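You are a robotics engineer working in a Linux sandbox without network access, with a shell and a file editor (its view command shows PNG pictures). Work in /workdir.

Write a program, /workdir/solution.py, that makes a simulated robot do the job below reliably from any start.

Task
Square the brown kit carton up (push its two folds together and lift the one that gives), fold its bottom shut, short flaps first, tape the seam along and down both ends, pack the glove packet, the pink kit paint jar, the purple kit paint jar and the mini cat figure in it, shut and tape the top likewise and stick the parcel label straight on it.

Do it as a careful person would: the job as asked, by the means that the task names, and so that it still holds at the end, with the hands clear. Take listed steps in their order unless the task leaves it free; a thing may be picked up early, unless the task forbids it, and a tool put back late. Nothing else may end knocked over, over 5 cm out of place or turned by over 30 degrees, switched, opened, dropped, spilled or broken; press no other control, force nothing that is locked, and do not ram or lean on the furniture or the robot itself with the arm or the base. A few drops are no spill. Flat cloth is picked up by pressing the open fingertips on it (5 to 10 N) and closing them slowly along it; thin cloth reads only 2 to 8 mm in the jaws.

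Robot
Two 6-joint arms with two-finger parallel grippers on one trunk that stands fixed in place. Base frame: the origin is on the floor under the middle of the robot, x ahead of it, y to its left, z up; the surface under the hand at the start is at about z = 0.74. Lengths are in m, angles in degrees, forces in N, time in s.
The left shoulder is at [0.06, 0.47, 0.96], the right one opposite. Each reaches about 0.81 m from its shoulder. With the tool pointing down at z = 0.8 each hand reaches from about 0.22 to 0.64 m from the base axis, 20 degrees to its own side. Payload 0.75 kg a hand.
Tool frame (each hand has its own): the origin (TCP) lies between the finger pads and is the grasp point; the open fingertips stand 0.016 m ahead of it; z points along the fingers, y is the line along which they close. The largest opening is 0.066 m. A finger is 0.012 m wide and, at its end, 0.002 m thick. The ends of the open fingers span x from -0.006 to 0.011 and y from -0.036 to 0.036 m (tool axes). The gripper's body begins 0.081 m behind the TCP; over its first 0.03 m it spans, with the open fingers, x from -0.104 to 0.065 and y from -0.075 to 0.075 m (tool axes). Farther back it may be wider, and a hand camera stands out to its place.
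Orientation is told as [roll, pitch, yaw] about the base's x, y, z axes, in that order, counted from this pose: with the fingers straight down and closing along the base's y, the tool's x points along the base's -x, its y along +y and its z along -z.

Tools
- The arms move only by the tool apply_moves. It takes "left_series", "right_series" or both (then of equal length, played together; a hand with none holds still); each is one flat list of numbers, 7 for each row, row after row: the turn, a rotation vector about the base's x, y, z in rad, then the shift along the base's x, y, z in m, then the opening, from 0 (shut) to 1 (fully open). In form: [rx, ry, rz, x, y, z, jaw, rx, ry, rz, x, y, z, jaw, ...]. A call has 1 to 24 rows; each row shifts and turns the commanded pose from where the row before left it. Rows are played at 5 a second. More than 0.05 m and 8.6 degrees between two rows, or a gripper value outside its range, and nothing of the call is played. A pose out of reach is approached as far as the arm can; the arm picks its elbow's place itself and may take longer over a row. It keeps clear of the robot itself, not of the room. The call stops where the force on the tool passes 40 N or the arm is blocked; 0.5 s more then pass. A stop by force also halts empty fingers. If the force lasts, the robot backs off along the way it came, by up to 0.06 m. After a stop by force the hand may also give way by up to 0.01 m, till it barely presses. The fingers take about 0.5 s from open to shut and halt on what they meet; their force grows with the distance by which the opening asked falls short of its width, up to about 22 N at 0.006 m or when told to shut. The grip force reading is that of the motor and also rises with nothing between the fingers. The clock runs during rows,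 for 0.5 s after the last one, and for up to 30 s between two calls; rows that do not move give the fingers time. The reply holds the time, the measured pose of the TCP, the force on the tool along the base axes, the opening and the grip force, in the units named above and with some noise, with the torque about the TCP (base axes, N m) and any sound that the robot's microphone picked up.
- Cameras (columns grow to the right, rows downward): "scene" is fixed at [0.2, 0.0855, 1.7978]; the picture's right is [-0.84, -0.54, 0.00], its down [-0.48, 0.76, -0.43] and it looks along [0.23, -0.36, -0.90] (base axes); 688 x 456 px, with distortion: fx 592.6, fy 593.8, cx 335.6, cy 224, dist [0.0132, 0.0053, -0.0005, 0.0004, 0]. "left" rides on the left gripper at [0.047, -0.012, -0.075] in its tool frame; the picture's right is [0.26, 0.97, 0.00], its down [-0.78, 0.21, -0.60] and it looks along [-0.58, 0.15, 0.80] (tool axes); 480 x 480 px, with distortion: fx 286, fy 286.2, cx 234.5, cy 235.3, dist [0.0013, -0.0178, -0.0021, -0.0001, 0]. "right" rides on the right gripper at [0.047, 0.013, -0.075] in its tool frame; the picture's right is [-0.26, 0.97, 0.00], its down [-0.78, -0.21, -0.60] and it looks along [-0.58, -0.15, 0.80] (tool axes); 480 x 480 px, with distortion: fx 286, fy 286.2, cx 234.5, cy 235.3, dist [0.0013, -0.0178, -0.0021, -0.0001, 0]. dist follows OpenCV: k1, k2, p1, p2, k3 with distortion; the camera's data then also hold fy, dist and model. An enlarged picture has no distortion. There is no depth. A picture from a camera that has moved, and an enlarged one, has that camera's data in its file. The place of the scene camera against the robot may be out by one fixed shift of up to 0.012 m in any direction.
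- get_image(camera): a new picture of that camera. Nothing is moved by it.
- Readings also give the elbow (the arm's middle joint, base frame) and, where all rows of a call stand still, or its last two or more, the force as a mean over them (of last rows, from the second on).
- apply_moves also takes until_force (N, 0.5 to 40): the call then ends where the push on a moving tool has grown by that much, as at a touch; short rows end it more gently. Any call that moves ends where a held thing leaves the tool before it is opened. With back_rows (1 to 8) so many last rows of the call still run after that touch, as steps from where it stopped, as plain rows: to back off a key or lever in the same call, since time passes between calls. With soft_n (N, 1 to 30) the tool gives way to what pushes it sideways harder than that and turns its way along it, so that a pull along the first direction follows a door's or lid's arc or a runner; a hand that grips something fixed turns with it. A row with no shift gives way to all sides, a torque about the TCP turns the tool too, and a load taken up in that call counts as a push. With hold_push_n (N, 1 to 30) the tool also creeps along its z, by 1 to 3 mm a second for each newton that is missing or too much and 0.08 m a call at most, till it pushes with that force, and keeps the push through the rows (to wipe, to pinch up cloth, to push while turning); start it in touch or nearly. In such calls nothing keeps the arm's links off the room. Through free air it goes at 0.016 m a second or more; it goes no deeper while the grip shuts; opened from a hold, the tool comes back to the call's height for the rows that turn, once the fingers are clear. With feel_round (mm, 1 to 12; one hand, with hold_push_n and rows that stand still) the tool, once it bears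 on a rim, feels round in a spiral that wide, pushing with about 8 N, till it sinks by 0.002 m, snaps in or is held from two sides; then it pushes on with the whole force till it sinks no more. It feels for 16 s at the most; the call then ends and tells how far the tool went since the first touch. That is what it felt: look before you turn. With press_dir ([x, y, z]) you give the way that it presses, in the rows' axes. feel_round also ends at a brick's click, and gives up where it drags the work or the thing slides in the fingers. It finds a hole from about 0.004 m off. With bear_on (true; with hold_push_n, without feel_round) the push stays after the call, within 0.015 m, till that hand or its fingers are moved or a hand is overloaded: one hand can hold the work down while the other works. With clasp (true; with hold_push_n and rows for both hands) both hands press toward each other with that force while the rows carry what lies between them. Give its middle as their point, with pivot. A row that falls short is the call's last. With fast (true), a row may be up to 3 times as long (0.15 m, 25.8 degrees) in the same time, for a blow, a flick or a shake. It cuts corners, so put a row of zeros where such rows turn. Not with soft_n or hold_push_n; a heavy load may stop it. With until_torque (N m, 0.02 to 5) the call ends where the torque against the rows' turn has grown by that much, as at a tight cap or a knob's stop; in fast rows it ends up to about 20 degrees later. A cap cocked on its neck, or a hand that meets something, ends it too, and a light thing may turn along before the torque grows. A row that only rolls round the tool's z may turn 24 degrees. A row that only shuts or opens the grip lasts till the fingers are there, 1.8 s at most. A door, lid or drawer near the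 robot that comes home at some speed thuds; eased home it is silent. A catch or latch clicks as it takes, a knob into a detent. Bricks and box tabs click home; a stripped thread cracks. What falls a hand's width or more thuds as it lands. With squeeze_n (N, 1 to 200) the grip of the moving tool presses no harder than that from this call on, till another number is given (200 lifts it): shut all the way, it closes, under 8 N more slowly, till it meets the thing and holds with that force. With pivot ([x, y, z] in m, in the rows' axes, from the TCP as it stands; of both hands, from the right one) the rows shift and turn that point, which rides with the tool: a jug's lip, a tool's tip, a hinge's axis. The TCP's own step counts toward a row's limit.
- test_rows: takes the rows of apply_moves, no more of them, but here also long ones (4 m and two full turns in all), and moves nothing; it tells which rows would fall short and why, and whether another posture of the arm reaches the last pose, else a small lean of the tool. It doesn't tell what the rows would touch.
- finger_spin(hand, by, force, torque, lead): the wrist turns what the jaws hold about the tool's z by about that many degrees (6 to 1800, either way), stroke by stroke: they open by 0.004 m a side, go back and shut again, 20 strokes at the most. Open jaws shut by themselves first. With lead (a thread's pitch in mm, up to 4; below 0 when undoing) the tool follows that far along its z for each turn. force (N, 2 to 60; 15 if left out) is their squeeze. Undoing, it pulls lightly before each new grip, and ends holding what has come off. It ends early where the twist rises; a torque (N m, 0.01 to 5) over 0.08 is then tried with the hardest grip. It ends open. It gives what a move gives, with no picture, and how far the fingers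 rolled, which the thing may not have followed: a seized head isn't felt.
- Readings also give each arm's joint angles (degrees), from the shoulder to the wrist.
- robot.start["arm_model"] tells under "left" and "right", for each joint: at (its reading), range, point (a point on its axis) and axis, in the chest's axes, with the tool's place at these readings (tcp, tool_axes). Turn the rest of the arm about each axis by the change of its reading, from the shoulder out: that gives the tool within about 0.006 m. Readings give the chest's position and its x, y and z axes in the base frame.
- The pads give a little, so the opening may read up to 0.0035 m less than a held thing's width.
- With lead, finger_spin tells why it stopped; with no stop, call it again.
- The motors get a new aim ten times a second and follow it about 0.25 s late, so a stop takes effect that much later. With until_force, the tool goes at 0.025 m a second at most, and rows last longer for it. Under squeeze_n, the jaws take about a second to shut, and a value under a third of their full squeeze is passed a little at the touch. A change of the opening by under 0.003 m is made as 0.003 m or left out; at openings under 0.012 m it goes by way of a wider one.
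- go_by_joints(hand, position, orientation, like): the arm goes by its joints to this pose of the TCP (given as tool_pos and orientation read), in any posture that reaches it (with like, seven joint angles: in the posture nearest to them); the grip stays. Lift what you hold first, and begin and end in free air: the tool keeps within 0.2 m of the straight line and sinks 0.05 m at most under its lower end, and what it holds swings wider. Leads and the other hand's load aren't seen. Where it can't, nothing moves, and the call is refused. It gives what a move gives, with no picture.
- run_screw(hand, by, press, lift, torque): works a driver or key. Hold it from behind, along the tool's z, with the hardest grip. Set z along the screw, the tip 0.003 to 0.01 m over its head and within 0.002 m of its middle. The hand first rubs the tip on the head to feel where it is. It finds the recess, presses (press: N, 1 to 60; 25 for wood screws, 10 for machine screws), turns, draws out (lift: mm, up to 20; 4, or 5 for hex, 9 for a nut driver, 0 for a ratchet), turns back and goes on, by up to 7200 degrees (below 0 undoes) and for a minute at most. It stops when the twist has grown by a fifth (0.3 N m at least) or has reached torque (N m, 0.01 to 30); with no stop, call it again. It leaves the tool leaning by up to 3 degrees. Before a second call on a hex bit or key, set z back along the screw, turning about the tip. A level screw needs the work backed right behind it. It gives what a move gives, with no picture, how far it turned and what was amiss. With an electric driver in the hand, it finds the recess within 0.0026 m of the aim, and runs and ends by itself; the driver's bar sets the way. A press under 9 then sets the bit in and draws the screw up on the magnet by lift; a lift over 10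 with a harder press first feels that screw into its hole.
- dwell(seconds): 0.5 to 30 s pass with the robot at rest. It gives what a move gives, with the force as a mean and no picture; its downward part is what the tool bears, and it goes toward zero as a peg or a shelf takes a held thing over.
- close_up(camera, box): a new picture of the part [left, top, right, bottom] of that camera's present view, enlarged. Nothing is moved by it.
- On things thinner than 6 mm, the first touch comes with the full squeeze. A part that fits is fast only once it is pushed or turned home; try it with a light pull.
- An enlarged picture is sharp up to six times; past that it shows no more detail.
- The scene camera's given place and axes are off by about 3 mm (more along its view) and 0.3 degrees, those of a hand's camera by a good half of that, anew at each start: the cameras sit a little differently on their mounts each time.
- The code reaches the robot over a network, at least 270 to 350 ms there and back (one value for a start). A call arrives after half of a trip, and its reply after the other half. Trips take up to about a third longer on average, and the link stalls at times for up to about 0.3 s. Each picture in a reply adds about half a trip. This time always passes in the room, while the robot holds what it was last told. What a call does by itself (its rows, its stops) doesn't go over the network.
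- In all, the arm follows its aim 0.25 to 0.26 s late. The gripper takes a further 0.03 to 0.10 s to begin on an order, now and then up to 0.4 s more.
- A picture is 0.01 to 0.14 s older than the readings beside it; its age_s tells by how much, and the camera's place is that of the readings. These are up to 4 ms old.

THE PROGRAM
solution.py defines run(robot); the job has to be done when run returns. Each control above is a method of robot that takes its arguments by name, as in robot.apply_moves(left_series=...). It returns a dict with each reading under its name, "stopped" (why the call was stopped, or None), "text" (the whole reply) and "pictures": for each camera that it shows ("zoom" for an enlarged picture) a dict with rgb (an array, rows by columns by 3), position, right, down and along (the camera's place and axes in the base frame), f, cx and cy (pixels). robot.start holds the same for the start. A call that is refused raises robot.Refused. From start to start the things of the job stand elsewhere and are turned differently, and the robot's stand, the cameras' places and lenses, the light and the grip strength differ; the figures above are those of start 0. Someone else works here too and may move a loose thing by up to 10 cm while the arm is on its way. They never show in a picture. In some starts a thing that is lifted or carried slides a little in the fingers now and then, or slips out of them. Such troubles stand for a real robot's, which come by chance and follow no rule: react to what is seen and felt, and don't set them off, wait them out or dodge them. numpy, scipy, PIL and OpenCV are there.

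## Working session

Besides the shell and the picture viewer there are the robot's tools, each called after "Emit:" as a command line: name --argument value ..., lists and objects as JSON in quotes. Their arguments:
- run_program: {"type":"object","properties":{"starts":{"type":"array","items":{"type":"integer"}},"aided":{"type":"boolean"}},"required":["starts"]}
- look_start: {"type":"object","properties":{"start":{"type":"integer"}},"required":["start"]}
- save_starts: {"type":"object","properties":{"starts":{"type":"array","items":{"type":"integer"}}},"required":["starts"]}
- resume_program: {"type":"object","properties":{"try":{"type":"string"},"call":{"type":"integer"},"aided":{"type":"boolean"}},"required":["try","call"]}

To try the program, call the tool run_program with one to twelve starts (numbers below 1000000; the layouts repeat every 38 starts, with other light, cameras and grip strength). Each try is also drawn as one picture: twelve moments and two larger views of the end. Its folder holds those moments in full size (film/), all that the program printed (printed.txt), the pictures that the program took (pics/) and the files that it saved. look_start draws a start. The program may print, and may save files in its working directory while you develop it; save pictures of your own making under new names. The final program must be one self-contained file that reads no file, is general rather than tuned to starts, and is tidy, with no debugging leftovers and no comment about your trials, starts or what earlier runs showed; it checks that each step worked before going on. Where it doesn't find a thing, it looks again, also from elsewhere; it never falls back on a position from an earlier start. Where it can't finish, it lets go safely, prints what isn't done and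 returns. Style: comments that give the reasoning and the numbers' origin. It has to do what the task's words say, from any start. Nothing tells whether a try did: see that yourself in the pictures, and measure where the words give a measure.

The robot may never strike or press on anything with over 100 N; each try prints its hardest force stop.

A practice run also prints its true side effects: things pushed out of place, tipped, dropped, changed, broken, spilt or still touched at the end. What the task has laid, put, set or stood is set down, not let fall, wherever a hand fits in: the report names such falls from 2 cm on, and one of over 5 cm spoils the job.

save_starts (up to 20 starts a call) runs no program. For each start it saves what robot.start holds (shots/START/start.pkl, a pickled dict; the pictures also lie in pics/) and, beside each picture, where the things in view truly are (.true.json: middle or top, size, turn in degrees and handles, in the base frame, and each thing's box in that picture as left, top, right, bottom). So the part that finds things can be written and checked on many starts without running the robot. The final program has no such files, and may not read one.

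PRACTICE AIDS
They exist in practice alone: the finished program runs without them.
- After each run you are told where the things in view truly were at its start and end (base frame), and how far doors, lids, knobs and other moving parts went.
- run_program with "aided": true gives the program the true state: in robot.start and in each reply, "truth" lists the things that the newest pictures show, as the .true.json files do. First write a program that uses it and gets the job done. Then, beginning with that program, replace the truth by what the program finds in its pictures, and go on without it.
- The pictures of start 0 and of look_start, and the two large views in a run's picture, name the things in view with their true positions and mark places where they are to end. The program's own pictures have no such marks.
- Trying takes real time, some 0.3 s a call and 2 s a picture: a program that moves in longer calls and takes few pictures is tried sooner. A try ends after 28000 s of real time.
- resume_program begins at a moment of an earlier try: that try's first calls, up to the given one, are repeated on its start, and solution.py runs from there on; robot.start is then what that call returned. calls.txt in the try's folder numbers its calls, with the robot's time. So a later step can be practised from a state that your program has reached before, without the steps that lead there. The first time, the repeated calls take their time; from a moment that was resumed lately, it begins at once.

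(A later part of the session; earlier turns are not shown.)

```bash
cd /workdir; cat src/c_vision.py src/d_carton.py src/e_eyes.py
```

```text
# ---------------------------------------------------------------- cameras


def nudge(p, about=np.zeros(3)):
    """A small correction: a shift p[:3] in mm and a turn p[3:] in degrees about a point."""
    R = spin(p[3:])
    return pose(p[:3] / 1000 + about - R @ about, R)


def camera_pose(picture):
    axes = np.column_stack([picture[name] for name in ('right', 'down', 'along')])
    return pose(picture['position'], Rotation.from_matrix(axes).as_matrix())


class View:
    """A picture freed of distortion, with the camera's pose as the robot gave it."""

    def __init__(self, picture):
        f = picture['f']
        self.K = np.array([[f, 0, picture['cx']], [0, picture.get('fy', f), picture['cy']], [0, 0, 1]])
        rgb = np.asarray(picture['rgb'], np.float32)
        if picture.get('dist') is not None:
            rgb = cv2.undistort(rgb, self.K, np.array(picture['dist'], float))
        self.rgb = rgb
        self.given = self.T = camera_pose(picture)
        self.side = self.q = None  # the hand that carries the camera, and its arm's joint angles
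        self.free = np.ones(rgb.shape[:2], np.float32)  # 0 where the robot hides the room
        self.colours = self.light = self.scale = None
        self.tints = {}

    def pixels(self, points, T=None):
        local = at(inv(self.T if T is None else T), points)
        return (local[..., :2] / np.maximum(local[..., 2:], 0.005)) * np.diag(self.K)[:2] + self.K[:2, 2]

    def rays(self, pixels):
        xy = (np.asarray(pixels, float) - self.K[:2, 2]) / np.diag(self.K)[:2]
        return np.concatenate([xy, np.ones(xy.shape[:-1] + (1,))], -1) @ self.T[:3, :3].T

    def on_level(self, pixels, z):
        rays = self.rays(pixels)
        return self.T[:3, 3] + rays * ((z - self.T[2, 3]) / rays[..., 2:])

    def hide(self, points, margin=6):
        """Marks the convex hull of these points as hidden."""
        hull = cv2.convexHull(np.clip(self.pixels(points), -3000, 3000).astype(np.int32))
        cv2.fillConvexPoly(self.free, hull, 0)
        cv2.polylines(self.free, [hull], True, 0, 2 * margin)

    def hide_balls(self, points, radius):
        depths = at(inv(self.T), points)[:, 2]
        for pixel, depth in zip(np.clip(self.pixels(points), -3000, 3000).astype(int).tolist(), depths):
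            if depth > radius + 0.01:
                cv2.circle(self.free, pixel, int(self.K[0, 0] * radius / depth) + 1, 0, -1)

    def look_up(self, image, points):
        """The image's values at these points, and how well each is seen, from 0 to 1."""
        pixels = self.pixels(points)
        return sample(image, pixels), sample(self.free, pixels)

    def balance(self):
        """Gives the colours as logarithms, relative to the grey table: brightness, red against
        green and blue against green. That takes out each camera's exposure and colour cast."""
        logs = np.log(cv2.GaussianBlur(self.rgb, (0, 0), 0.7) + 6) @ np.float32([[1 / 3, 1, 0], [1 / 3, -1, -1], [1 / 3, 0, 1]])
        values, seen = self.look_up(logs, grid(TABLE)[24:-24:2, :-48:2])
        values = values[seen > 0.99] if (seen > 0.99).sum() > 50 else logs.reshape(-1, 3)
        grey = values[(np.abs(values[:, 1] - 0.02) < 0.16) & (np.abs(values[:, 2] + 0.06) < 0.16) & (values[:, 0] > 3.9)]
        self.colours = logs - np.median(grey if len(grey) > 20 else values, 0)
        self.light = self.colours[..., 0].copy()
        self.scale = self.K[0, 0] / max(self.T[2, 3] - TABLE, 0.15) / 1.2  # pixels to a metre, roughly


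def grid(z):
    """Points 4 mm apart on a level over the table, as far as the hands reach."""
    x, y = np.meshgrid(np.arange(0.152, 0.82, 0.004), np.arange(-0.84, 0.58, 0.004), indexing='ij')
    return np.stack([x, y, np.full_like(x, z)], -1)


def sample(image, pixels):
    """The image's values at pixels given as a table; 0 beyond its border."""
    pixels = np.asarray(pixels, np.float32)
    return cv2.remap(image, pixels[..., 0], pixels[..., 1], cv2.INTER_LINEAR)


def finger_points(width):
    """The corners of each finger in the tool's frame: a thin triangle, 12 mm wide at its end."""
    return [np.array([[x, sign * (width / 2 + y), z] for z, xs, ys in ((0.016, (-0.006, 0.008), (0, 0.003)),
                                                                       (-0.06, (-0.024, 0.024), (0, 0.022)))
                      for x in xs for y in ys]) for sign in (-1, 1)]


def edge_points(edges, step=0.008):
    """Points along edges (from, to), each with a second point that gives the edge's direction."""
    rows = []
    for a, b in edges:
        a, b = np.asarray(a, float), np.asarray(b, float)
        count = max(2, int(norm(b - a) / step))
        rows += [(p, p + 0.002 * unit(b - a)) for p in a + np.outer((np.arange(count) + 0.5) / count, b - a)]
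    return np.array(rows)


def find_steps(view, image, points, reach, least):
    """Looks across each edge, within reach pixels, for where the image falls most steeply.

    Seen from the camera, an edge runs with its bright side on the left. Gives which points had
    such a step, the pixels where it lies and the edges' normals in the picture."""
    here, ahead = view.pixels(points[:, 0]), view.pixels(points[:, 1])
    along = (ahead - here) / np.maximum(np.linalg.norm(ahead - here, axis=1, keepdims=True), 1e-9)
    normal = np.column_stack([-along[:, 1], along[:, 0]])
    offsets = np.arange(-reach - 2, reach + 2.1, 0.5)
    line = here[:, None] + offsets[None, :, None] * normal[:, None]
    profile = np.mean([sample(image, line + k * along[:, None]) for k in (-1.5, 0, 1.5)], 0)
    profile = ndimage.gaussian_filter1d(profile, 1.5, axis=1)
    free = ndimage.minimum_filter1d(sample(view.free, line), 9, axis=1)[:, 3:-3] > 0.99
    fall = np.where(free, profile[:, :-6] - profile[:, 6:], 0)
    best = np.argmax(fall[:, 1:-1] * (1 - 0.3 * (offsets[4:-4] / reach) ** 2), axis=1) + 1
    a, b, c = (fall[np.arange(len(best)), best + k] for k in (-1, 0, 1))
    found = (b > least) & (b >= a) & (b >= c) & (a > 0) & (c > 0) & free[:, free.shape[1] // 2]
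    offset = offsets[3:-3][best] + 0.25 * (a - c) / np.minimum(a - 2 * b + c, -1e-9)
    return found, here + offset[:, None] * normal, normal


# Hue (the angle of blue against red, both taken against green), its tolerance, and the
# strength from which it counts in full; measured on the things themselves.
HUES = {'brown': (-55, 22, 0.27), 'pink': (28, 14, 0.35), 'purple': (61, 14, 0.35), 'blue': (145, 22, 0.45),
        'red': (-3, 12, 0.6), 'orange': (-56, 18, 0.75)}


def tint(view, name):
    """How much each pixel is of that colour, from 0 to 1."""
    if name not in view.tints:
        light, red, blue = np.moveaxis(view.colours, -1, 0)
        strength = np.hypot(red, blue)
        if name in ('light', 'white'):
            image = np.clip(0.6 + light if name == 'light' else light / 0.25, 0, 1) * np.clip(2 - strength / 0.2, 0, 1)
        elif name == 'relief':  # grey with shading, as opposed to the even table
            slope = np.hypot(*np.gradient(cv2.GaussianBlur(light, (0, 0), view.scale / 2000))) * view.scale / 1000
            image = cv2.GaussianBlur(np.clip(slope / 0.03 - 0.3, 0, 1) * (strength < 0.16) * view.free, (0, 0), view.scale / 200)
        else:
            hue, tolerance, full = HUES[name]
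            off = wrap(np.degrees(np.arctan2(blue, red)) - hue) / tolerance
            image = np.clip((strength / full - 0.2) / 0.8, 0, 1) * np.exp(-off ** 4) * np.clip((light + 1.6) / 0.5, 0, 1)
        view.tints[name] = image.astype(np.float32)
    return view.tints[name]


# A pattern is a list of level patches: (colour, weight, points in the thing's frame).


def rectangle(x0, x1, y0, y1, z, step=0.003):
    xs, ys = (a + (b - a) * (np.arange(n) + 0.5) / n
              for a, b, n in ((a, b, int((b - a) / step) + 1) for a, b in ((x0, x1), (y0, y1))))
    return np.array([(x, y, z) for x in xs for y in ys])


def border(x0, x1, y0, y1, z, width, step=0.003):
    """A band round a rectangle, or within its edge if the width is negative."""
    grow, shrink = max(width, 0), max(-width, 0)
    a0, a1, b0, b1 = x0 - grow, x1 + grow, y0 - grow, y1 + grow
    x0, x1, y0, y1 = x0 + shrink, x1 - shrink, y0 + shrink, y1 - shrink
    return np.vstack([rectangle(*part, z, step) for part in
                      ((a0, x0, b0, b1), (x1, a1, b0, b1), (x0, x1, b0, y0), (x0, x1, y1, b1))])


def ring(inner, outer, z, step=0.0015):
    points = rectangle(-outer, outer, -outer, outer, z, step)
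    radius = np.hypot(points[:, 0], points[:, 1])
    return points[(radius >= inner) & (radius < outer)]


def likeness(views, pattern, T):
    """How well the pictures show the pattern at T, up to about 1, and what share of it they see."""
    total, least = 0, 1
    for colour, weight, points in pattern:
        looks = np.array([view.look_up(tint(view, colour), at(T, points)[None]) for view in views])[:, :, 0]
        seen = looks[:, 1].sum(0)
        total += weight * (looks[:, 0] * looks[:, 1]).sum() / (seen.sum() + 0.02 * len(points))
        least = min(least, np.minimum(seen, 1).mean())
    return total, least


def climb(score, steps, rounds=5):
    """The best offsets near 0 for a score, by trying steps that are halved in each round."""
    p, best = np.zeros(len(steps)), score(np.zeros(len(steps)))
    for step in np.outer(0.5 ** np.arange(rounds), steps):
        for _ in range(8):
            before = best
            for change in np.vstack([np.diag(step), -np.diag(step)]):
                trial = score(p + change)
                if trial > best:
                    p, best = p + change, trial
            if best == before:
                break
    return p


def slid(T, p):
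    """T moved on the table by p[:2] and turned about its own upright axis by p[2]."""
    return pose(T[:3, 3] + vec(p[0], p[1], 0), rot(Z, p[2]) @ T[:3, :3])


def refine(score, T, turn, rounds=5):
    return slid(T, climb(lambda p: score(slid(T, p)), (0.004, 0.004, turn), rounds))


def plan(views, colour, z):
    """That colour's share at each point of the grid, over all the views that see the point."""
    points = grid(z)
    looks = np.array([view.look_up(tint(view, colour), points) for view in views])
    return ((looks[:, 0] * looks[:, 1]).sum(0) / (looks[:, 1].sum(0) + 0.3)).astype(np.float32)


def search(views, pattern, height, yaws, allowed):
    """The pose, among the allowed points of the grid, at which the pattern shows best. Paint
    splashes and prints fall apart here, since the views agree only at a patch's true height."""
    plans = [plan(views, colour, height + points[0, 2]) for colour, _, points in pattern]
    best = -np.inf, None
    for yaw in yaws:
        score = 0
        for shares, (_, weight, points) in zip(plans, pattern):
            cells = np.round((points @ rot(Z, yaw).T)[:, :2] / 0.004).astype(int)
            half = np.abs(cells).max()
            kernel = np.zeros((2 * half + 1,) * 2, np.float32)
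            np.add.at(kernel, tuple((cells + half).T), weight / len(points))
            score = score + cv2.filter2D(shares, -1, kernel, borderType=cv2.BORDER_CONSTANT)
        score = np.where(allowed, score, -9)
        if score.max() > best[0]:
            best = score.max(), pose(grid(height).reshape(-1, 3)[score.argmax()], rot(Z, yaw))
    return best[1]


def draw_figure(balls, points, sight):
    """A white figure made of ellipsoids (middle, half axes), as seen along lines through these
    points: its brightness against the table under light from above, and where it is."""
    local, way = (points[..., None, :] - balls[:, 0]) / balls[:, 1], sight / balls[:, 1]
    a, b, c = (way ** 2).sum(1), (local * way).sum(-1), (local ** 2).sum(-1) - 1
    root = b * b - a * c
    near = np.where(root > 0, (np.sqrt(np.abs(root)) - b) / a, -9)
    first = near.argmax(-1)
    hit = points + near.max(-1)[..., None] * sight
    normal = (hit - balls[first, 0]) / balls[first, 1] ** 2
    foot = (balls[:, 0, 2] - balls[:, 1, 2]).min()
    ground = points + sight * ((foot - points[..., 2:]) / sight[2])
    shadow = np.exp(-(ground[..., :2] ** 2).sum(-1) / 0.025 ** 2)
    inside = near.max(-1) > -9
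    light = 0.2 * normal[..., 2] / np.linalg.norm(normal, axis=-1) + 6 * hit[..., 2] - 0.2  # fitted to close-ups
    return np.where(inside, light, -0.6 * shadow).astype(np.float32), inside


def detail(image):
    return cv2.GaussianBlur(image, (0, 0), 0.7) - cv2.GaussianBlur(image, (0, 0), 2.5)


def match_figure(views, balls, middle, yaws, span=0.016):
    """The pose near that middle at which a drawing of the figure correlates best with the views."""
    step, half = 0.00125, 40
    reach = half + int(span / step)
    x, y = np.mgrid[-reach:reach + 1, -reach:reach + 1] * step
    level = np.stack([x, y, 0 * x], -1)
    core = level[reach - half:reach + half + 1, reach - half:reach + half + 1]
    scores, total = np.zeros((len(yaws), *np.subtract(x.shape, 2 * half))), 0.15
    for view in views:
        sight = view.T[:3, 3] - middle
        light, free = view.look_up(view.light, middle + level)
        if unit(sight)[2] < 0.6 or free[reach - 24:reach + 25, reach - 24:reach + 25].mean() < 0.8:
            continue
        weight = min(view.K[0, 0] / norm(sight) / 1000, 1.5) ** 2
        total += weight
        light = detail(light)
        for k, yaw in enumerate(yaws):
            drawing, inside = draw_figure(balls, core @ rot(Z, yaw), unit(sight) @ rot(Z, yaw))
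            drawing = detail(drawing)
            mask = cv2.dilate(inside.astype(np.float32), np.ones((3, 3)), iterations=4)
            add = lambda image, kernel: cv2.matchTemplate(image * free, kernel * mask, cv2.TM_CCORR)
            floor = 0.0003 * mask.sum()  # the pictures' grain
            scores[k] += weight * add(light, drawing) / np.sqrt((add(light ** 2, 1) + floor) * (add(1, drawing ** 2) + floor))
    k, i, j = np.unravel_index(scores.argmax(), scores.shape)
    return scores.max() / total, pose(middle + level[i + half, j + half], rot(Z, yaws[k]))


# ---------------------------------------------------------------- the carton
# Sizes between the creases, which lie on the inner faces of the board.

LENGTH, WIDTH, HEIGHT, FLAP, BOARD = 0.22, 0.15, 0.102, 0.076, 0.0035
SIDES = {'near': (X, LENGTH, WIDTH), 'far': (-X, LENGTH, WIDTH), 'left': (-Y, WIDTH, LENGTH), 'right': (Y, WIDTH, LENGTH)}

# The rim's height when the carton stands on its unfolded top flaps, and on its shut bottom.
UPSIDE_DOWN, UPRIGHT = TABLE + 0.177, TABLE + HEIGHT + BOARD

# The flat carton's frame lies on the table in the middle of the fold that gives way last, with x
# toward the other fold and y toward the top flaps. Its outline was fitted to close-ups.
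FLAT_LENGTH, FLAT_HALF, FLAT_TOP = LENGTH + WIDTH, 0.1265, 0.0122
FLAT = [('brown', 0.5, rectangle(0.02, FLAT_LENGTH - 0.02, -0.105, 0.105, 0.01, 0.02)),
        ('brown', 0.5, border(0.002, FLAT_LENGTH - 0.002, -0.125, 0.125, 0.01, -0.012, 0.006)),
        ('brown', -0.6, border(0.002, FLAT_LENGTH - 0.002, -0.125, 0.125, 0.01, 0.012, 0.006))]
< truncated lines 295-375 >
..., -0.0375)), GUN: pose((-0.035, -0.009, 0)), LEAFLET: pose((0.087, 0, 0.125), rot(Y, 15))}
JAR = [(1, ring(0, 0.0158, 0.025)), (-0.8, ring(0.0162, 0.022, 0.025))]
# For each thing: the height of its frame, the turns to try, and its pattern, measured in close-ups.
# The feeder's frame is that of the label, which juts out toward -y. The gun's is its roll's,
# and the leaflet's is in the middle of its foot.
LOOKS = {
    PINK: (0.025, [0], [('pink', *patch) for patch in JAR]),
    PURPLE: (0.025, [0], [('purple', *patch) for patch in JAR]),
    PACKET: (0.013, range(0, 360, 10), [('blue', 0.8, border(-0.045, 0.045, 0, 0.024, 0.013, -0.004, 0.002)),
                                        ('blue', -0.6, border(-0.045, 0.045, -0.024, 0, 0.013, -0.004, 0.002)),
                                        ('light', 0.5, border(-0.045, 0.045, -0.024, 0, 0.013, -0.004, 0.002)),
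                                        ('light', -0.5, border(-0.045, 0.045, -0.024, 0, 0.013, 0.004, 0.002))]),
    FEEDER: (0.075, range(0, 360, 6), [('light', 1, border(-0.038, 0.038, -0.057, 0.057, 0, -0.005, 0.0025)),
                                       ('light', -0.7, border(-0.038, 0.038, -0.057, 0.057, 0, 0.005, 0.0025)),
                                       ('light', -0.3, rectangle(-0.055, 0.055, 0.06, 0.08, 0, 0.005))]),
    GUN: (0.029, range(0, 360, 5), [('red', 0.4, ring(0.026, 0.037, 0.025, 0.003)), ('orange', 0.3, ring(0.039, 0.05, 0.025, 0.003)),
                                    ('red', 0.4, rectangle(-0.185, -0.07, -0.034, -0.015, 0)),
                                    ('red', -0.2, rectangle(-0.185, -0.07, -0.054, -0.036, 0)),
                                    ('red', -0.2, rectangle(-0.185, -0.07, -0.013, 0.005, 0))]),
    LEAFLET: (0, range(-20, 21, 2), [('white', 1, rectangle(0.002, 0.014, -0.21, 0.21, 0.003, 0.006)),
                                     ('white', -1, rectangle(-0.014, -0.002, -0.21, 0.21, 0, 0.006))])}
# The cat is as grey as the table and shows only by its shape, here in mm: head, body, muzzle,
# ears, arms and legs.
CAT_PARTS = np.array([[(0, 1.5, 19), (17.5, 14.7, 12.5)], [(0, 2.5, -9), (13.5, 12.5, 18.5)], [(0, -11, 14), (6, 5, 5)]]
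                     + [[(sign * x, 1.5, z), half] for sign in (-1, 1) for x, z, half in (
                         (12.5, 34, (6, 3, 9)), (18.5, -10.5, (6, 5, 10)), (8, -27, (5, 9, 11.5)))]) / 1000
# The scores from which a match is believed, about midway between true and false ones.
SURE = {PINK: 0.5, PURPLE: 0.5, PACKET: 0.33, FEEDER: 0.4, GUN: 0.33, CAT: 0.28, LEAFLET: 0.2}
# Each hand looks from these places (x, y, height) at these spots on the table, with its wrist
# rolled by so much. They differ in all the joints, so that each joint's error shows.
SURVEY = {'left': [((0.27, 0.27, 1.10), (0.42, 0.28), 0), ((0.36, 0.27, 1.09), (0.54, 0.14), 60),
                   ((0.45, 0.17, 1.04), (0.47, -0.12), 60), ((0.42, 0.07, 1.08), (0.52, -0.12), 120),
                   ((0.30, 0.03, 1.02), (0.42, -0.22), -120), ((0.26, 0.12, 1.08), (0.42, -0.04), 0)],
          'right': [((0.30, -0.52, 1.09), (0.47, -0.60), 0), ((0.44, -0.46, 1.06), (0.46, -0.62), 120),
                    ((0.47, -0.42, 1.05), (0.45, -0.20), 60), ((0.42, -0.14, 1.07), (0.52, 0.0), -120),
                    ((0.29, -0.12, 1.05), (0.45, -0.25), 120), ((0.27, -0.33, 1.10), (0.44, -0.22), 0)]}


def box_points(size):
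    x, y, z = np.asarray(size) / 2
    return solid((-z, -x, x, -y, y), (z, -x, x, -y, y), 0.012)


def standing(x, y, z, yaw):
    return pose((x, y, z), rot(Z, yaw))


class Eyes(Body):
    def __init__(self, robot):
        super().__init__(robot)
        self.box = None
        self.places = {}  # the frames of the loose things on the table
        self.confirmed = self.front = self.left_edge = None
        self.overhead = View(robot.start['pictures']['scene'])
        self.overhead_fix = np.eye(4)
        self.mounts = {side: inv(arm.read_pose) @ camera_pose(robot.start['pictures'][side])
                       for side, arm in self.arms.items()}
        self.mount_fix = dict.fromkeys(HANDS, np.eye(4))

    def things(self, without=()):
        return [(frame @ MIDDLES.get(name, np.eye(4)), SIZES[name]) for name, frame in self.places.items() if name not in without]

    def around(self, without=()):
        """The things on the table and the carton as boxes, less the named things and flaps."""
        return self.things(without) + (self.box.parts(without) if self.box else [])

    def aim_camera(self, side, eye, target, roll):
        """The tool's pose for a look at the target, which is kept above the fingers in the picture."""
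        along = unit(np.subtract(target, eye))
        outward = unit((np.asarray(eye) - SHOULDER[side]) * vec(1, 1, 0))
        right = unit(np.cross(rot(along, roll) @ (outward + Z), along))
        axes = rot(right, -16) @ np.column_stack([right, np.cross(along, right), along])
        return pose(eye, axes) @ inv(self.mounts[side])

    def view(self, picture, side=None):
        """A picture with its camera's corrected pose, and with the robot masked out."""
        view = View(picture)
        if side:
            q = ik(side, view.given @ inv(self.mounts[side]))
            view.side, view.q = side, self.arms[side].q if q is None else q
        self.place_camera(view)
        for arm in self.arms.values():
            if arm.side == side:
                for finger in finger_points(arm.width):
                    view.hide(at(arm.true_pose(view.q), finger), 8)
            else:
                view.hide_balls(at(arm.tcp, hand_points(arm.side, arm.width)[::3]), 0.016)
                view.hide_balls(np.vstack([link_points(arm.side, arm.q + arm.zero), SHOULDER[arm.side] - 0.06 * Z]), 0.055)
        view.balance()
        return view

    def place_camera(self, view):
        side = view.side
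        view.T = (self.arms[side].true_pose(view.q) @ self.mounts[side] @ self.mount_fix[side] if side
                  else self.overhead_fix @ view.given)

    def look(self, camera):
        return self.view(self.call('get_image', camera=camera)['pictures'][camera], camera if camera in HANDS else None)

    def look_down(self, middle, radius):
        """An enlarged part of the scene camera's picture."""
        half = self.overhead.K[0, 0] * radius / norm(middle - self.overhead.T[:3, 3]) * vec(1.3, 1)
        corners = np.clip(self.overhead.pixels(middle) + [-half, half], 0, np.subtract(self.overhead.free.shape[::-1], 1))
        return self.view(self.call('close_up', camera='scene', box=corners.astype(int).ravel().tolist())['pictures']['zoom'])

    def go_home(self, *sides):
        for side in sides:
            if norm(self.arms[side].goal - HOME[side]) > 0.001:
                self.travel(side, HOME[side], self.around())

    def look_round(self, side, stations):
        """Views from those of these stations that the hand has room for."""
        views = []
        for eye, target, roll in stations:
            T = self.aim_camera(side, eye, (*target, TABLE), roll)
            if self.rate(side, [[T]], self.around(), OPENING)[0] > 0.012:
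                self.travel(side, T, self.around(), OPENING)
                views.append(self.look(side))
        self.go_home(side)
        return views

    def look_everywhere(self):
        views = [self.look('scene'), self.look_down(vec(0.45, -0.23, TABLE), 0.25), self.look_down(vec(0.45, 0.17, 0.77), 0.22)]
        return views + [view for side in HANDS for view in self.look_round(side, SURVEY[side])]

    def find_edges(self, views):
        """The table's front and left edges: where the plan of it gets darker along its whole length."""
        light, points = plan(views, 'light', TABLE), grid(TABLE)
        xs, ys = points[:, 0, 0], points[0, :, 1]
        rise = np.median((np.roll(light, -1, 0) - np.roll(light, 1, 0))[:, (ys > -0.7) & (ys < 0.3)], 1)
        fall = np.median((np.roll(light, 1, 1) - np.roll(light, -1, 1))[(xs > 0.35) & (xs < 0.7)], 0)
        self.front = xs[np.argmax(rise * (xs > 0.16) * (xs < 0.33))]
        self.left_edge = ys[np.argmax(fall * (ys > 0.3) * (ys < 0.56))]

    def match(self, name, views, near=vec(0.45, 0, 0), radius=1.0, decoys=()):
        """The score and the frame of a thing's best match within that distance from a point."""
        points = grid(TABLE + 0.03)
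        away = lambda point: np.linalg.norm((points - point)[..., :2], axis=-1)
        x, y = points[..., 0], points[..., 1]
        allowed = (away(near) < radius) & (x > self.front + 0.02) & (y < self.left_edge - 0.015)
        allowed &= x > 0.58 if name == LEAFLET else x < 0.7
        for decoy in decoys:
            allowed &= away(decoy) > 0.03
        if name != CAT:
            height, yaws, pattern = LOOKS[name]
            score = lambda T: likeness(views, pattern, T)[0]
            frame = refine(score, search(views, pattern, TABLE + height, yaws, allowed), 3 * (len(yaws) > 1))
            return score(frame), frame
        # Drawing the cat is slow, so it is only tried where something grey stands up from the table.
        for T, size in self.around([CAT]):
            allowed &= (np.abs(at(inv(T), points)) - np.divide(size, 2))[..., :2].max(-1) > 0.008
        relief = (np.prod([plan(views, 'relief', TABLE + z) for z in (0.03, 0.045, 0.06)], 0) ** (1 / 3) + 1e-6) * allowed
        peaks = np.argwhere((relief == ndimage.maximum_filter(relief, 9)) & allowed)
        spots = [(points[i, j], relief[i, j] / relief.max()) for i, j in peaks] if radius > 0.03 else [(near, 1)]
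        matches = [(0, pose(near))]
        for spot, share in sorted(spots, key=lambda spot: -spot[1])[:4]:
            score, frame = match_figure(views, CAT_PARTS, vec(*spot[:2], TABLE + SIZES[CAT][2] / 2), range(0, 360, 15), 0.02)
            matches.append((score * (1 + share) / 2, frame))
        return max(matches, key=lambda match: match[0])

    def survey(self):
        """Finds everything, and with it the errors of the arms and cameras."""
        for side in HANDS + HANDS:  # one hand may be in the other's way at first
            if norm(self.arms[side].goal[:3, 3] - HOME[side][:3, 3]) > 0.001:
                self.jump(side, ik(side, HOME[side]))
        for _ in range(3):
            views = self.look_everywhere()
            # Only the scene camera is well placed as yet, so its wide picture counts four times.
            flat = search(views[:1] * 3 + views, FLAT, TABLE, range(-150, -29, 5), grid(0)[..., 0] < 0.66)
            if self.calibrate(views[1:], flat):
                break
        else:
            raise Trouble('the flat carton is not to be seen')
        self.place_camera(views[0])
        self.find_edges(views)
        for name in (LEAFLET, FEEDER, GUN, PINK, PURPLE, PACKET, CAT):
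            score, self.places[name] = self.match(name, views)
            if score < SURE[name]:
                self.find_again(name)

    def look_closer(self, name, near):
        side = min(HANDS, key=lambda side: norm(near - SHOULDER[side]))
        back = unit((SHOULDER[side] - near) * vec(1, 1, 0))
        far = max(0.07, norm(near - SHOULDER[side]) - 0.58)
        eyes = [(near + out * rot(Z, aside) @ back, aside) for out in (far, far + 0.09) for aside in (-45, 45)]
        views = [self.look_down(near, 0.15)] + self.look_round(side, [((*eye[:2], 1.05), near[:2], roll) for eye, roll in eyes])
        return self.match(name, views, near, 0.14)

    def find_again(self, name):
        """Looks for a thing from several sides near its last place, and then all over the table."""
        self.go_home(*HANDS)
        matches, views = [self.look_closer(name, self.places[name][:3, 3])], []
        while matches[-1][0] < SURE[name] and len(matches) < 4:
            views = views or self.look_everywhere()
            guess = self.match(name, views, decoys=[frame[:3, 3] for _, frame in matches])[1]
            matches.append(self.look_closer(name, guess[:3, 3]))
        score, self.places[name] = max(matches, key=lambda match: match[0])
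        if score < 0.6 * SURE[name]:
            raise Trouble(f'the {name} is not to be seen')

    def check_place(self, side, name):
        """Looks at a thing from just over it. Gives the move from its supposed place to its true
        one, or None if the hand had to go and look for it."""
        old = self.places[name]
        score, frame = self.match(name, [self.look(side)], old[:3, 3], 0.02)
        if score >= SURE[name]:
            self.places[name] = slid(old, (*(frame - old)[:2, 3], wrap(heading(frame[:3, 0]) - heading(old[:3, 0]), 180)))
        elif old is not self.confirmed:
            self.find_again(name)
            if norm((self.places[name] - old)[:2, 3]) < 0.01:  # it is there, but shows badly from above
                self.confirmed = self.places[name]
            return None
        return self.places[name] @ inv(old)

    def calibrate(self, views, first):
        """Fits the errors of the arms and cameras, so that all views agree on the flat carton's
        edges. The spreads are those that the robot's description gives, in degrees and mm."""
        arm_spread = [0.7, 0.4, 0.4, 2.5, 1.5, 2.5] + [3] * 3 + [0.15] * 3 + [1.5] * 3 + [0.2] * 3
        spread = vec(30, 30, 10, *[8] * 3, *[0.3] * 3, *arm_spread * 2)
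        edges, self.box = flat_edges(), Tube(first)

        def adopt(p):
            self.box.frame = slid(first, p[:3] * (0.001, 0.001, 1))
            self.overhead_fix = nudge(p[3:9], self.overhead.given[:3, 3])
            for (side, arm), (zero, base, mount) in zip(self.arms.items(), p[9:].reshape(2, 3, 6)):
                arm.zero, arm.base, self.mount_fix[side] = zero, nudge(base, SHOULDER[side]), nudge(mount)
            for view in views:
                self.place_camera(view)

        def misses(p):
            adopt(p)
            points = at(self.box.frame, edges[:, 0])
            return [((view.pixels(points[found]) - pixels[found]) * normals[found]).sum(1)
                    for view, (found, pixels, normals) in zip(views, steps)]

        def costs(p):
            # Edges that were mistaken for others weigh little; neighbours share their errors.
            miss, scale = np.concatenate(misses(p)), reach / 5
            return np.r_[np.sign(miss) * scale * np.sqrt(np.log1p((miss / scale) ** 2)) / 2, p / spread]

        p = np.zeros(len(spread))
        images = [tint(view, 'brown') * np.exp(np.minimum(view.colours[..., 0], 0)) for view in views]
        for reach in (40, 25, 12, 5, 3):
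            adopt(p)
            steps = [find_steps(view, image, at(self.box.frame, edges), reach, 0.15) for view, image in zip(views, images)]
            p = least_squares(costs, p, x_scale=spread, max_nfev=6).x
        good = [(view.side, (np.abs(miss) < 1).sum()) for view, miss in zip(views, misses(p))]
        return all(sum(count for other, count in good if other == side) > 100 for side in HANDS)
```

```bash
cd /workdir; cat src/d_carton.py | sed -n 14,90p; sed -n 1,12p src/e_eyes.py; cat src/g_fold.py src/k_job.py
```

```text
        ('brown', 0.5, border(0.002, FLAT_LENGTH - 0.002, -0.125, 0.125, 0.01, -0.012, 0.006)),
        ('brown', -0.6, border(0.002, FLAT_LENGTH - 0.002, -0.125, 0.125, 0.01, 0.012, 0.006))]


def flat_edges():
    """The edges of the four uppermost flaps; those on the short wall slope up to the slot."""
    edges = []
    for sign in (-1, 1):
        for x0, x1, half, z0, z1 in ((0.0033, WIDTH - 0.0033, 0.123, 0.007, FLAT_TOP),
                                     (WIDTH + 0.0033, FLAT_LENGTH - 0.0033, FLAT_HALF, FLAT_TOP, FLAT_TOP)):
            corners = [vec(x, sign * y, z) for x, y, z in ((x1, 0.057, z1), (x1, half, z1), (x0, half, z0), (x0, 0.057, z0))]
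            corners = corners[::sign]
            edges += zip(corners, corners[1:])
    return edge_points(edges)


class Tube:
    """The carton as it lies in the flat one's frame, with its short walls raised by an angle."""

    names = 'under', 'upper', 'lifted', 'following'

    def __init__(self, frame, angle=2.0):
        self.frame, self.angle = frame, angle

    def on_wall(self, angle, radius, along):
        """A point on the outside of the short wall that is lifted."""
        return at(self.frame, vec(LENGTH, along, BOARD) + rot(Y, -angle) @ vec(radius, 0, -BOARD))

    def as_box(self):
        """The same carton with its bottom flaps, which point toward -y, taken as the upper ones."""
        middle = vec(LENGTH / 2, FLAP - FLAT_HALF, BOARD) + rot(Y, -self.angle)[:, 0] * WIDTH / 2
        return Box(self.frame @ pose(middle, np.column_stack([-X, -Z, -Y])), 90 - self.angle)

    def parts(self, without=()):
        """The walls, each with its flaps, as boxes."""
        raised, foot = rot(Y, -self.angle), BOARD * Z
        walls = ((foot, np.eye(3), LENGTH, -1), (foot + WIDTH * raised[:, 0], np.eye(3), LENGTH, 1),
                 (foot + LENGTH * X, raised, WIDTH, -1), (foot, raised, WIDTH, 1))
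        return [(self.frame @ pose(start + R @ vec(span / 2, 0, out * BOARD / 2), R), (span, 2 * FLAT_HALF, BOARD))
                for name, (start, R, span, out) in zip(self.names, walls) if name not in without]


class Box:
    """The carton as it stands. Its frame lies in the middle between the creases of the long
    upper flaps; x runs along the seam, from the far end to the near one, and z is up."""

    def __init__(self, frame, skew=0.0):
        self.frame, self.skew = frame, skew  # skew: by how much the short walls are turned off square
        self.flaps = dict.fromkeys(SIDES, 0.0)  # 0 is upright, 90 is shut

    def hinge(self, name, angle):
        """A flap's frame: x along its crease, y out of its outer face, z to its free edge."""
        out, span, _ = SIDES[name]
        slanted = rot(Z, -self.skew) @ out
        # The short flaps are creased one board lower, so that the long ones lie on them.
        middle, out = (out * span / 2 - Z * BOARD, slanted) if span == LENGTH else (slanted * span / 2, out)
        along = np.cross(out, Z)
        return self.frame @ pose(middle, rot(along, angle) @ np.column_stack([along, out, Z]))

    def on_flap(self, name, angle, radius, along=0.0, off=0.0):
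        return at(self.hinge(name, angle), (along, BOARD + off, radius))

    def parts(self, without=()):
        """The walls and flaps as boxes, for the check of room."""
        boxes = []
        for name, (_, _, breadth) in SIDES.items():
            crease = self.hinge(name, 0)
            height = (crease[2, 3] if self.frame[2, 2] > 0.9 else UPSIDE_DOWN) - TABLE
            boxes.append((crease @ pose((0, BOARD / 2, -height / 2)), (breadth, BOARD, height)))
            if name not in without:
                middle = pose((0, BOARD / 2, FLAP / 2))
                boxes.append((self.hinge(name, self.flaps[name]) @ middle, (breadth - 2 * BOARD, BOARD, FLAP)))
        return boxes


# ---------------------------------------------------------------- finding things

PACKET, PINK, PURPLE, CAT = 'glove packet', 'pink jar', 'purple jar', 'cat figure'
FEEDER, GUN, LEAFLET = 'label feeder', 'tape gun', 'leaflet'
SIZES = {PACKET: (0.09, 0.048, 0.026), PINK: (0.048, 0.048, 0.05), PURPLE: (0.048, 0.048, 0.05), CAT: (0.048, 0.031, 0.077),
         FEEDER: (0.12, 0.145, 0.077), GUN: (0.31, 0.13, 0.06), LEAFLET: (0.1, 0.43, 0.29)}
# Where these boxes lie in their things' frames, if not at the origin. The leaflet leans back.
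MIDDLES = {FEEDER: pose((0, 0.014, -0.0375)), GUN: pose((-0.035, -0.009, 0)), LEAFLET: pose((0.087, 0, 0.125), rot(Y, 15))}
JAR = [(1, ring(0, 0.0158, 0.025)), (-0.8, ring(0.0162, 0.022, 0.025))]
# For each thing: the height of its frame, the turns to try, and its pattern, measured in close-ups.
# The feeder's frame is that of the label, which juts out toward -y. The gun's is its roll's,
# and the leaflet's is in the middle of its foot.
# ---------------------------------------------------------------- folding
# A crease springs back by up to 58 degrees. A short flap therefore stays shut only if it has
# been pressed far into the carton; the long ones can't be, and are held until they are taped.

LONG = {'left': 'left', 'right': 'right'}  # which hand takes which flap
SHORT = {'left': 'near', 'right': 'far'}


class Folder(Eyes):
    def pinch(self, side, name, later=(), leans=(0, 12, -12, 24, -24, 34, -34, 44, -44)):
        """Takes a flap from above, in a way that allows the carton these later poses."""
        hinge = self.box.hinge(name, self.box.flaps[name])

        def path(lean, tilt, sign):
            T = hinge @ fingers((0, BOARD / 2, 0.044), -Z + tan(lean) * X - tan(tilt) * Y, sign * Y)
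            return [shifted(T, 0.05 * hinge[:3, 2]), T] + [K @ inv(self.box.frame) @ T for K in later]

        # The carton moves with the hand, so only the first two poses have to keep clear of it.
        options = [way for way in product(leans, (0, 12), (1, -1))
                   if self.rate(side, [path(*way)], self.things(), beside=[HOME[OTHER[side]]])[0] > 0.004]
        above, T = path(*self.best(side, lambda *way: path(*way)[:2], options, self.around([name]), 0.04))[:2]
        self.travel(side, above, self.around(), 0.04)
        self.settle(side)
        self.move({side: T}, speed=0.08)
        self.grip(side, 0, rest=2, squeeze_n=200)

    def let_go(self, *sides):
        self.play({}, jaws=dict.fromkeys(sides, 0.04), rest=1)
        self.back_off(*sides, by=0.055)

    def drag(self, sides, stations):
        """Slides the carton through these poses by the flaps that are pinched."""
        frames = [self.box.frame] + list(stations)
        frames = [between(A, B, k / 3) for A, B in zip(frames, frames[1:]) for k in range(1, 4)]
        holds = {side: inv(self.box.frame) @ self.arms[side].goal for side in sides}
        self.move({side: [K @ hold for K in frames] for side, hold in holds.items()}, speed=0.07, turn=25)
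        self.box.frame = frames[-1]

    def slide(self, spots, goal):
        """Slides the carton to the goal under fingertips that press on these spots of its top.
        Only their ends grip well, so they lean by 18 degrees at the most."""
        frames = [between(self.box.frame, goal, k / 4) for k in range(5)]
        middle, paths = np.mean(list(spots.values()), 0), {}
        for side, spot in spots.items():
            outward = unit((spot - at(inv(frames[2]), SHOULDER[side])) * vec(1, 1, 0))
            holds = [fingers(spot, outward * sin(lean) - Z * cos(lean), rot(Z, turn) @ X)
                     for lean in (0, 10, 18) for turn in range(0, 360, 30)]
            # The hand is widest toward its -x, which is kept away from the other hand.
            holds = [(hold,) for hold in holds if hold[:3, 0] @ (middle - spot) >= 0]
            hold, = self.best(side, lambda hold: [shifted(K @ hold, 0.03 * Z) for K in frames[::2]], holds, self.around())
            paths[side] = [K @ hold for K in frames]
        for side, path in paths.items():
            self.travel(side, shifted(path[0], 0.03 * Z), self.around(), 0)
        self.move({side: shifted(path[0], 0.006 * Z) for side, path in paths.items()})
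        self.settle(*spots)
        self.lower(spots, 4.5, 0.03)
        paths = {side: [shifted(T, Z * (self.arms[side].goal - path[0])[2, 3]) for T in path[1:]] for side, path in paths.items()}
        self.move(paths, speed=0.05, turn=20)
        self.move({side: shifted(path[-1], -self.arms[side].lag * vec(1, 1, 0)) for side, path in paths.items()}, speed=0.05)
        self.move({side: shifted(path[-1], 0.045 * Z) for side, path in paths.items()}, speed=0.08)
        self.box.frame = goal

    def shift_box(self, stations):
        """With a short flap in either hand the carton follows exactly, also when it is full."""
        for side, name in SHORT.items():
            self.pinch(side, name, stations)
        self.drag(HANDS, stations)
        self.let_go(*HANDS)
        self.find_box()

    def bend(self, flaps, angles, radius, leans, along=0 * X, inside=False, leeway=0.0):
        """Turns flaps through these angles with shut fingers and holds them till the creases set.

        A fingertip doesn't slide on the board, so it follows the arc of one point of the flap.
        leans gives how far the finger leans outward at the first and at the last angle."""
        axes, paths, starts = self.box.frame[:3, :3], {}, {}
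        for side, name in flaps.items():
            out = SIDES[name][0]

            def poses(more, aside, turn, beside, some=angles[::3] + angles[-1:]):
                path = []
                for angle in some:
                    share = np.clip((angle - angles[0]) / (angles[-1] - angles[0]) * 1.4 - 0.4, 0, 1)
                    lean = leans[0] + more + share * (leans[1] - leans[0] - more)
                    # A flap that hangs outward meets the finger's flank, 25 degrees off its axis, with its edge.
                    off = -BOARD if inside else (FLAP - radius) * tan(max(25 - lean - angle, 0))
                    tip = self.box.on_flap(name, angle, radius, np.cross(out, Z) @ along + leeway * np.tanh(beside), off)
                    down = Z + out * tan(lean) + np.cross(out, Z) * tan(aside)
                    path.append(fingers(tip, -axes @ down, axes @ rot(Z, turn) @ X))
                return path

            def clear(*way):
                normal = self.box.hinge(name, max(angles[0], 0))[:3, 1]
                return shifted(poses(*way, angles[:1])[0], normal * (-0.025 if inside else 0.03))

            options = product((0, 10), (0, 15, -15, 30, -30, 40, -40), range(0, 360, 45), [0])
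            way = self.best(side, lambda *way: [clear(*way)] + poses(*way), options,
                            self.around(flaps.values()), 0, paths.get('left'), (0, 4, 10, 0.3))
            paths[side], starts[side] = poses(*way, angles), clear(*way)
        for side in flaps:
            self.travel(side, starts[side], self.around(), 0)
        self.settle(*flaps)
        self.trace(paths)
        self.call('dwell', seconds=8)
        rest = np.sign(angles[-1]) * (abs(angles[-1]) - 17) / 1.445  # measured on these creases
        back = [k for k in range(len(angles) - 1) if abs(angles[k] - angles[-1]) < 80][::-2]
        self.move({side: [path[k] for k in back] for side, path in paths.items()}, speed=0.08)
        self.back_off(*flaps, by=0.02)
        self.box.flaps.update(dict.fromkeys(flaps.values(), rest))

    def fold_short(self, side, name, last=157, along=0 * X):
        # The finger leans outward to clear the upright flap's edge, and ends upright inside.
        first = min(self.box.flaps[name] - 5, 60)
        angles = [angle for angle in (0, 15, 30, 42, 54, 64, 72, 80, 88, 100, 115, 130, 142, last) if angle > first - 8]
        self.bend({side: name}, angles, 0.046, (15, -8), along, leeway=0.03 - 0.6 * norm(along))

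    def pin(self, spots, leans, turns, without, beside=None, depth=0.018):
        """Presses the carton on the table with the left fingertip at one of these spots."""
        def place(spot, lean, aside, turn, rise):
            return self.box.frame @ fingers(spot + rise * Z, -(Z - Y * tan(lean) + X * tan(aside)), rot(Z, turn) @ X)

        options = product(spots, leans, (0, 20, 35), turns)
        way = self.best('left', lambda *way: [place(*way, 0.03), place(*way, 0.012)], options, self.around(without), 0, beside)
        self.travel('left', place(*way, 0.03), self.around(), 0)
        self.settle('left')
        self.move({'left': place(*way, -depth)}, speed=0.05)

    def fold_long(self):
        """Both hands push against each other, so the carton stays where it is."""
        first = min(self.box.flaps['left'], self.box.flaps['right'], 0)
        self.bend(LONG, tuple(np.linspace(first, 90, int((90 - first) / 14) + 2)), 0.055, (25 - first / 3, 30), 0.03 * X)

    def splay(self):
        """The hand is wider than the carton, so the long flaps have to hang outward."""
        self.bend(LONG, (0, -20, -40, -60, -80, -98), 0.06, (15, 20), inside=True)


# ---------------------------------------------------------------- the job
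# The gun reaches both ends and the seam only with the carton near one place and heading. It is
# turned over where both hands meet its long walls head on, and packed where the left hand
# comes down into it upright.

TAPING = (0.375, -0.16, 131)
CLASP = 0.078  # how far below the shut bottom the hands hold the carton: level with its weight
LABEL_LENGTH, LABEL_SPOT = 0.114, vec(0, -0.037, BOARD)  # beside the seam, as the leaflet shows


class Job(Opener):
    def shut_bottom(self):
        self.stand_up(standing(max(0.335, self.front + 0.065), -0.07, UPSIDE_DOWN, 92))
        # Pushed next to the wall that is held, the first flap squares the carton instead of shearing it.
        self.box.frame = self.box.frame @ pose(-X * sin(self.box.skew) * WIDTH / 2)
        self.box.skew = 0
        self.bend({'left': 'near'}, (0, 15, 30, 45, 60, 75, 90, 100), 0.063, (15, 5), -0.055 * Y)
        self.fold_short('left', 'near', 162, -0.03 * Y)
        self.let_go('right')
        self.find_box()
        self.pinch('left', 'right', leans=(-24, -12, -34))
        self.fold_short('right', 'far')
        self.let_go('left')
        self.find_box()
        taping = [standing(*TAPING[:2], UPSIDE_DOWN, TAPING[2])]
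        self.pinch('right', 'right', taping)
        self.drag(['right'], taping)
        self.let_go('right')
        self.find_box()

    def seal(self):
        self.fold_long()
        self.find_box()
        self.take_gun()
        self.hold_seam()
        self.tape()
        self.return_gun()
        self.find_box()

    def clasp(self, side, frame, pitch, off):
        """The open tool with its fingertips on a long wall; frame lies between the two hands."""
        out = SIDES[side][0]
        return frame @ fingers(out * (WIDTH / 2 + BOARD + off), -out * cos(pitch) - Z * sin(pitch), X if side == 'left' else -X)

    def flip_stations(self, frame):
        """The frames between the hands as the carton goes over, each with the fingers' pitch. They
        always point down by 12 degrees at the table, to keep the hands off it, and never by more."""
        start = frame @ pose(-CLASP * Z)
        middle = standing(0.4, frame[1, 3], 0.92, 178)
        end = standing(0.39, frame[1, 3], UPRIGHT - HEIGHT + CLASP + 0.008, 178) @ pose(R=rot(Y, 180))
        rolls = [(middle @ pose(R=rot(Y, roll)), 12 * cos(roll)) for roll in range(0, 181, 15)]
        return [(start, 12), (shifted(start, 0.02 * Z), 12)] + rolls + [(end, -12)]

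    def flip_room(self, frame):
        stations = self.flip_stations(frame)
        paths = {side: [self.clasp(side, K, pitch, 0) for K, pitch in stations[::3]] + [self.clasp(side, *stations[-1], 0.03)]
                 for side in HANDS}
        return min(self.rate(side, [path], self.around(SIDES), 0.06)[0] for side, path in paths.items())

    def swivel(self):
        goal = max((standing(x, y, UPSIDE_DOWN, 178) for x in (0.38,) for y in (-0.13, -0.16)), key=self.flip_room)
        self.slide({'left': vec(0.095, -0.06, BOARD), 'right': vec(-0.08, 0.062, BOARD)}, goal)
        self.find_box()

    def flip(self):
        stations = self.flip_stations(self.box.frame)
        for side in HANDS:
            self.travel(side, self.clasp(side, *stations[0], 0.02), self.around(), 0.06)
        self.settle(*HANDS)
        self.move({side: self.clasp(side, *stations[0], -0.009) for side in HANDS}, speed=0.04)
        self.move({side: [self.clasp(side, *station, -0.009) for station in stations[1:]] for side in HANDS}, speed=0.08, turn=25)
        self.lower(HANDS, 2.5, 0.02)
        self.move({side: self.clasp(side, shifted(stations[-1][0], -0.006 * Z), -12, 0.03) for side in HANDS}, speed=0.04)
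        self.box = Box(standing(*stations[-1][0][:2, 3], UPRIGHT, 178))
        self.find_box()

    def fill(self):
        self.splay()
        self.find_box()
        packing = standing(max(0.315, self.front + 0.055), -0.035, UPRIGHT, 90)
        taping = standing(*TAPING[:2], UPRIGHT, TAPING[2])
        self.shift_box([taping, packing])
        self.go_home('right')
        self.pack()
        self.shift_box([taping])

    def shut_top(self):
        self.pinch('left', 'left')
        for name in ('far', 'near'):
            self.fold_short('right', name, 152)
        self.let_go('left')
        self.find_box()

    def take_label(self):
        feeder = self.places[FEEDER]
        inward = feeder[:3, 1]

        def path(tilt, sign):
            T = feeder @ fingers((0, 0.016 - LABEL_LENGTH / 2, 0), Y * cos(tilt) - Z * sin(tilt), sign * Z)
            return [shifted(T, -0.05 * T[:3, 2]), T]

        before, T = path(*self.best('left', path, product((20, 30), (1, -1)), self.around([FEEDER]), 0.025))
        self.travel('left', before, self.around(), 0.025)
        self.settle('left')
        self.descend('left', T, 0.04)
        self.grip('left', 0, rest=3, squeeze_n=200)
        self.shift('left', 0.06 * (Z - inward), speed=0.04)
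        self.shift('left', 0.08 * Z)

    def stick_label(self):
        box = self.box.frame

        def held(angle, tilt, radius=0.096, up=0.0, back=0.0):
            tip = LABEL_SPOT + vec(radius * cos(angle) + back - LABEL_LENGTH / 2, 0, radius * sin(angle) + 0.003 + up)
            return box @ fingers(tip, -X * cos(tilt) - Z * sin(tilt), Z)

        def dab(lean, aside, turn, x, rise):
            return box @ fingers(LABEL_SPOT + vec(x, 0, rise), -(Z + Y * tan(lean) - X * tan(aside)), rot(Z, turn) @ X)

        self.travel('left', held(32, 20, up=0.04), self.around())
        self.settle('left')
        self.move({'left': [held(32, 20, 0.094), held(20, 22, 0.095), held(10, 24), held(1, 26)]}, speed=0.035)
        way = self.best('right', lambda *way: [dab(*way, -0.02, 0.04), dab(*way, -0.02, 0.015)],
                        product((10, 25, 35), (0, 15, 30), range(0, 360, 45)), self.around(HANDS))
        self.travel('right', dab(*way, -0.02, 0.03), self.around(), 0)
        self.settle('right')
        self.move({'right': dab(*way, -0.02, -0.008)}, speed=0.04)
        self.grip('left', 0.012, rest=2)
        self.move({'left': [held(1, 26, up=0.007, back=back) for back in (0.012, 0.03)]}, speed=0.02)
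        self.move({'left': held(1, 26, up=0.03, back=0.09)})
        self.move({'right': [dab(*way, *spot) for spot in ((-0.02, 0.02), (0.045, 0.02), (0.045, -0.008), (0.045, 0.05))]}, speed=0.04)
        self.go_home(*HANDS)
```

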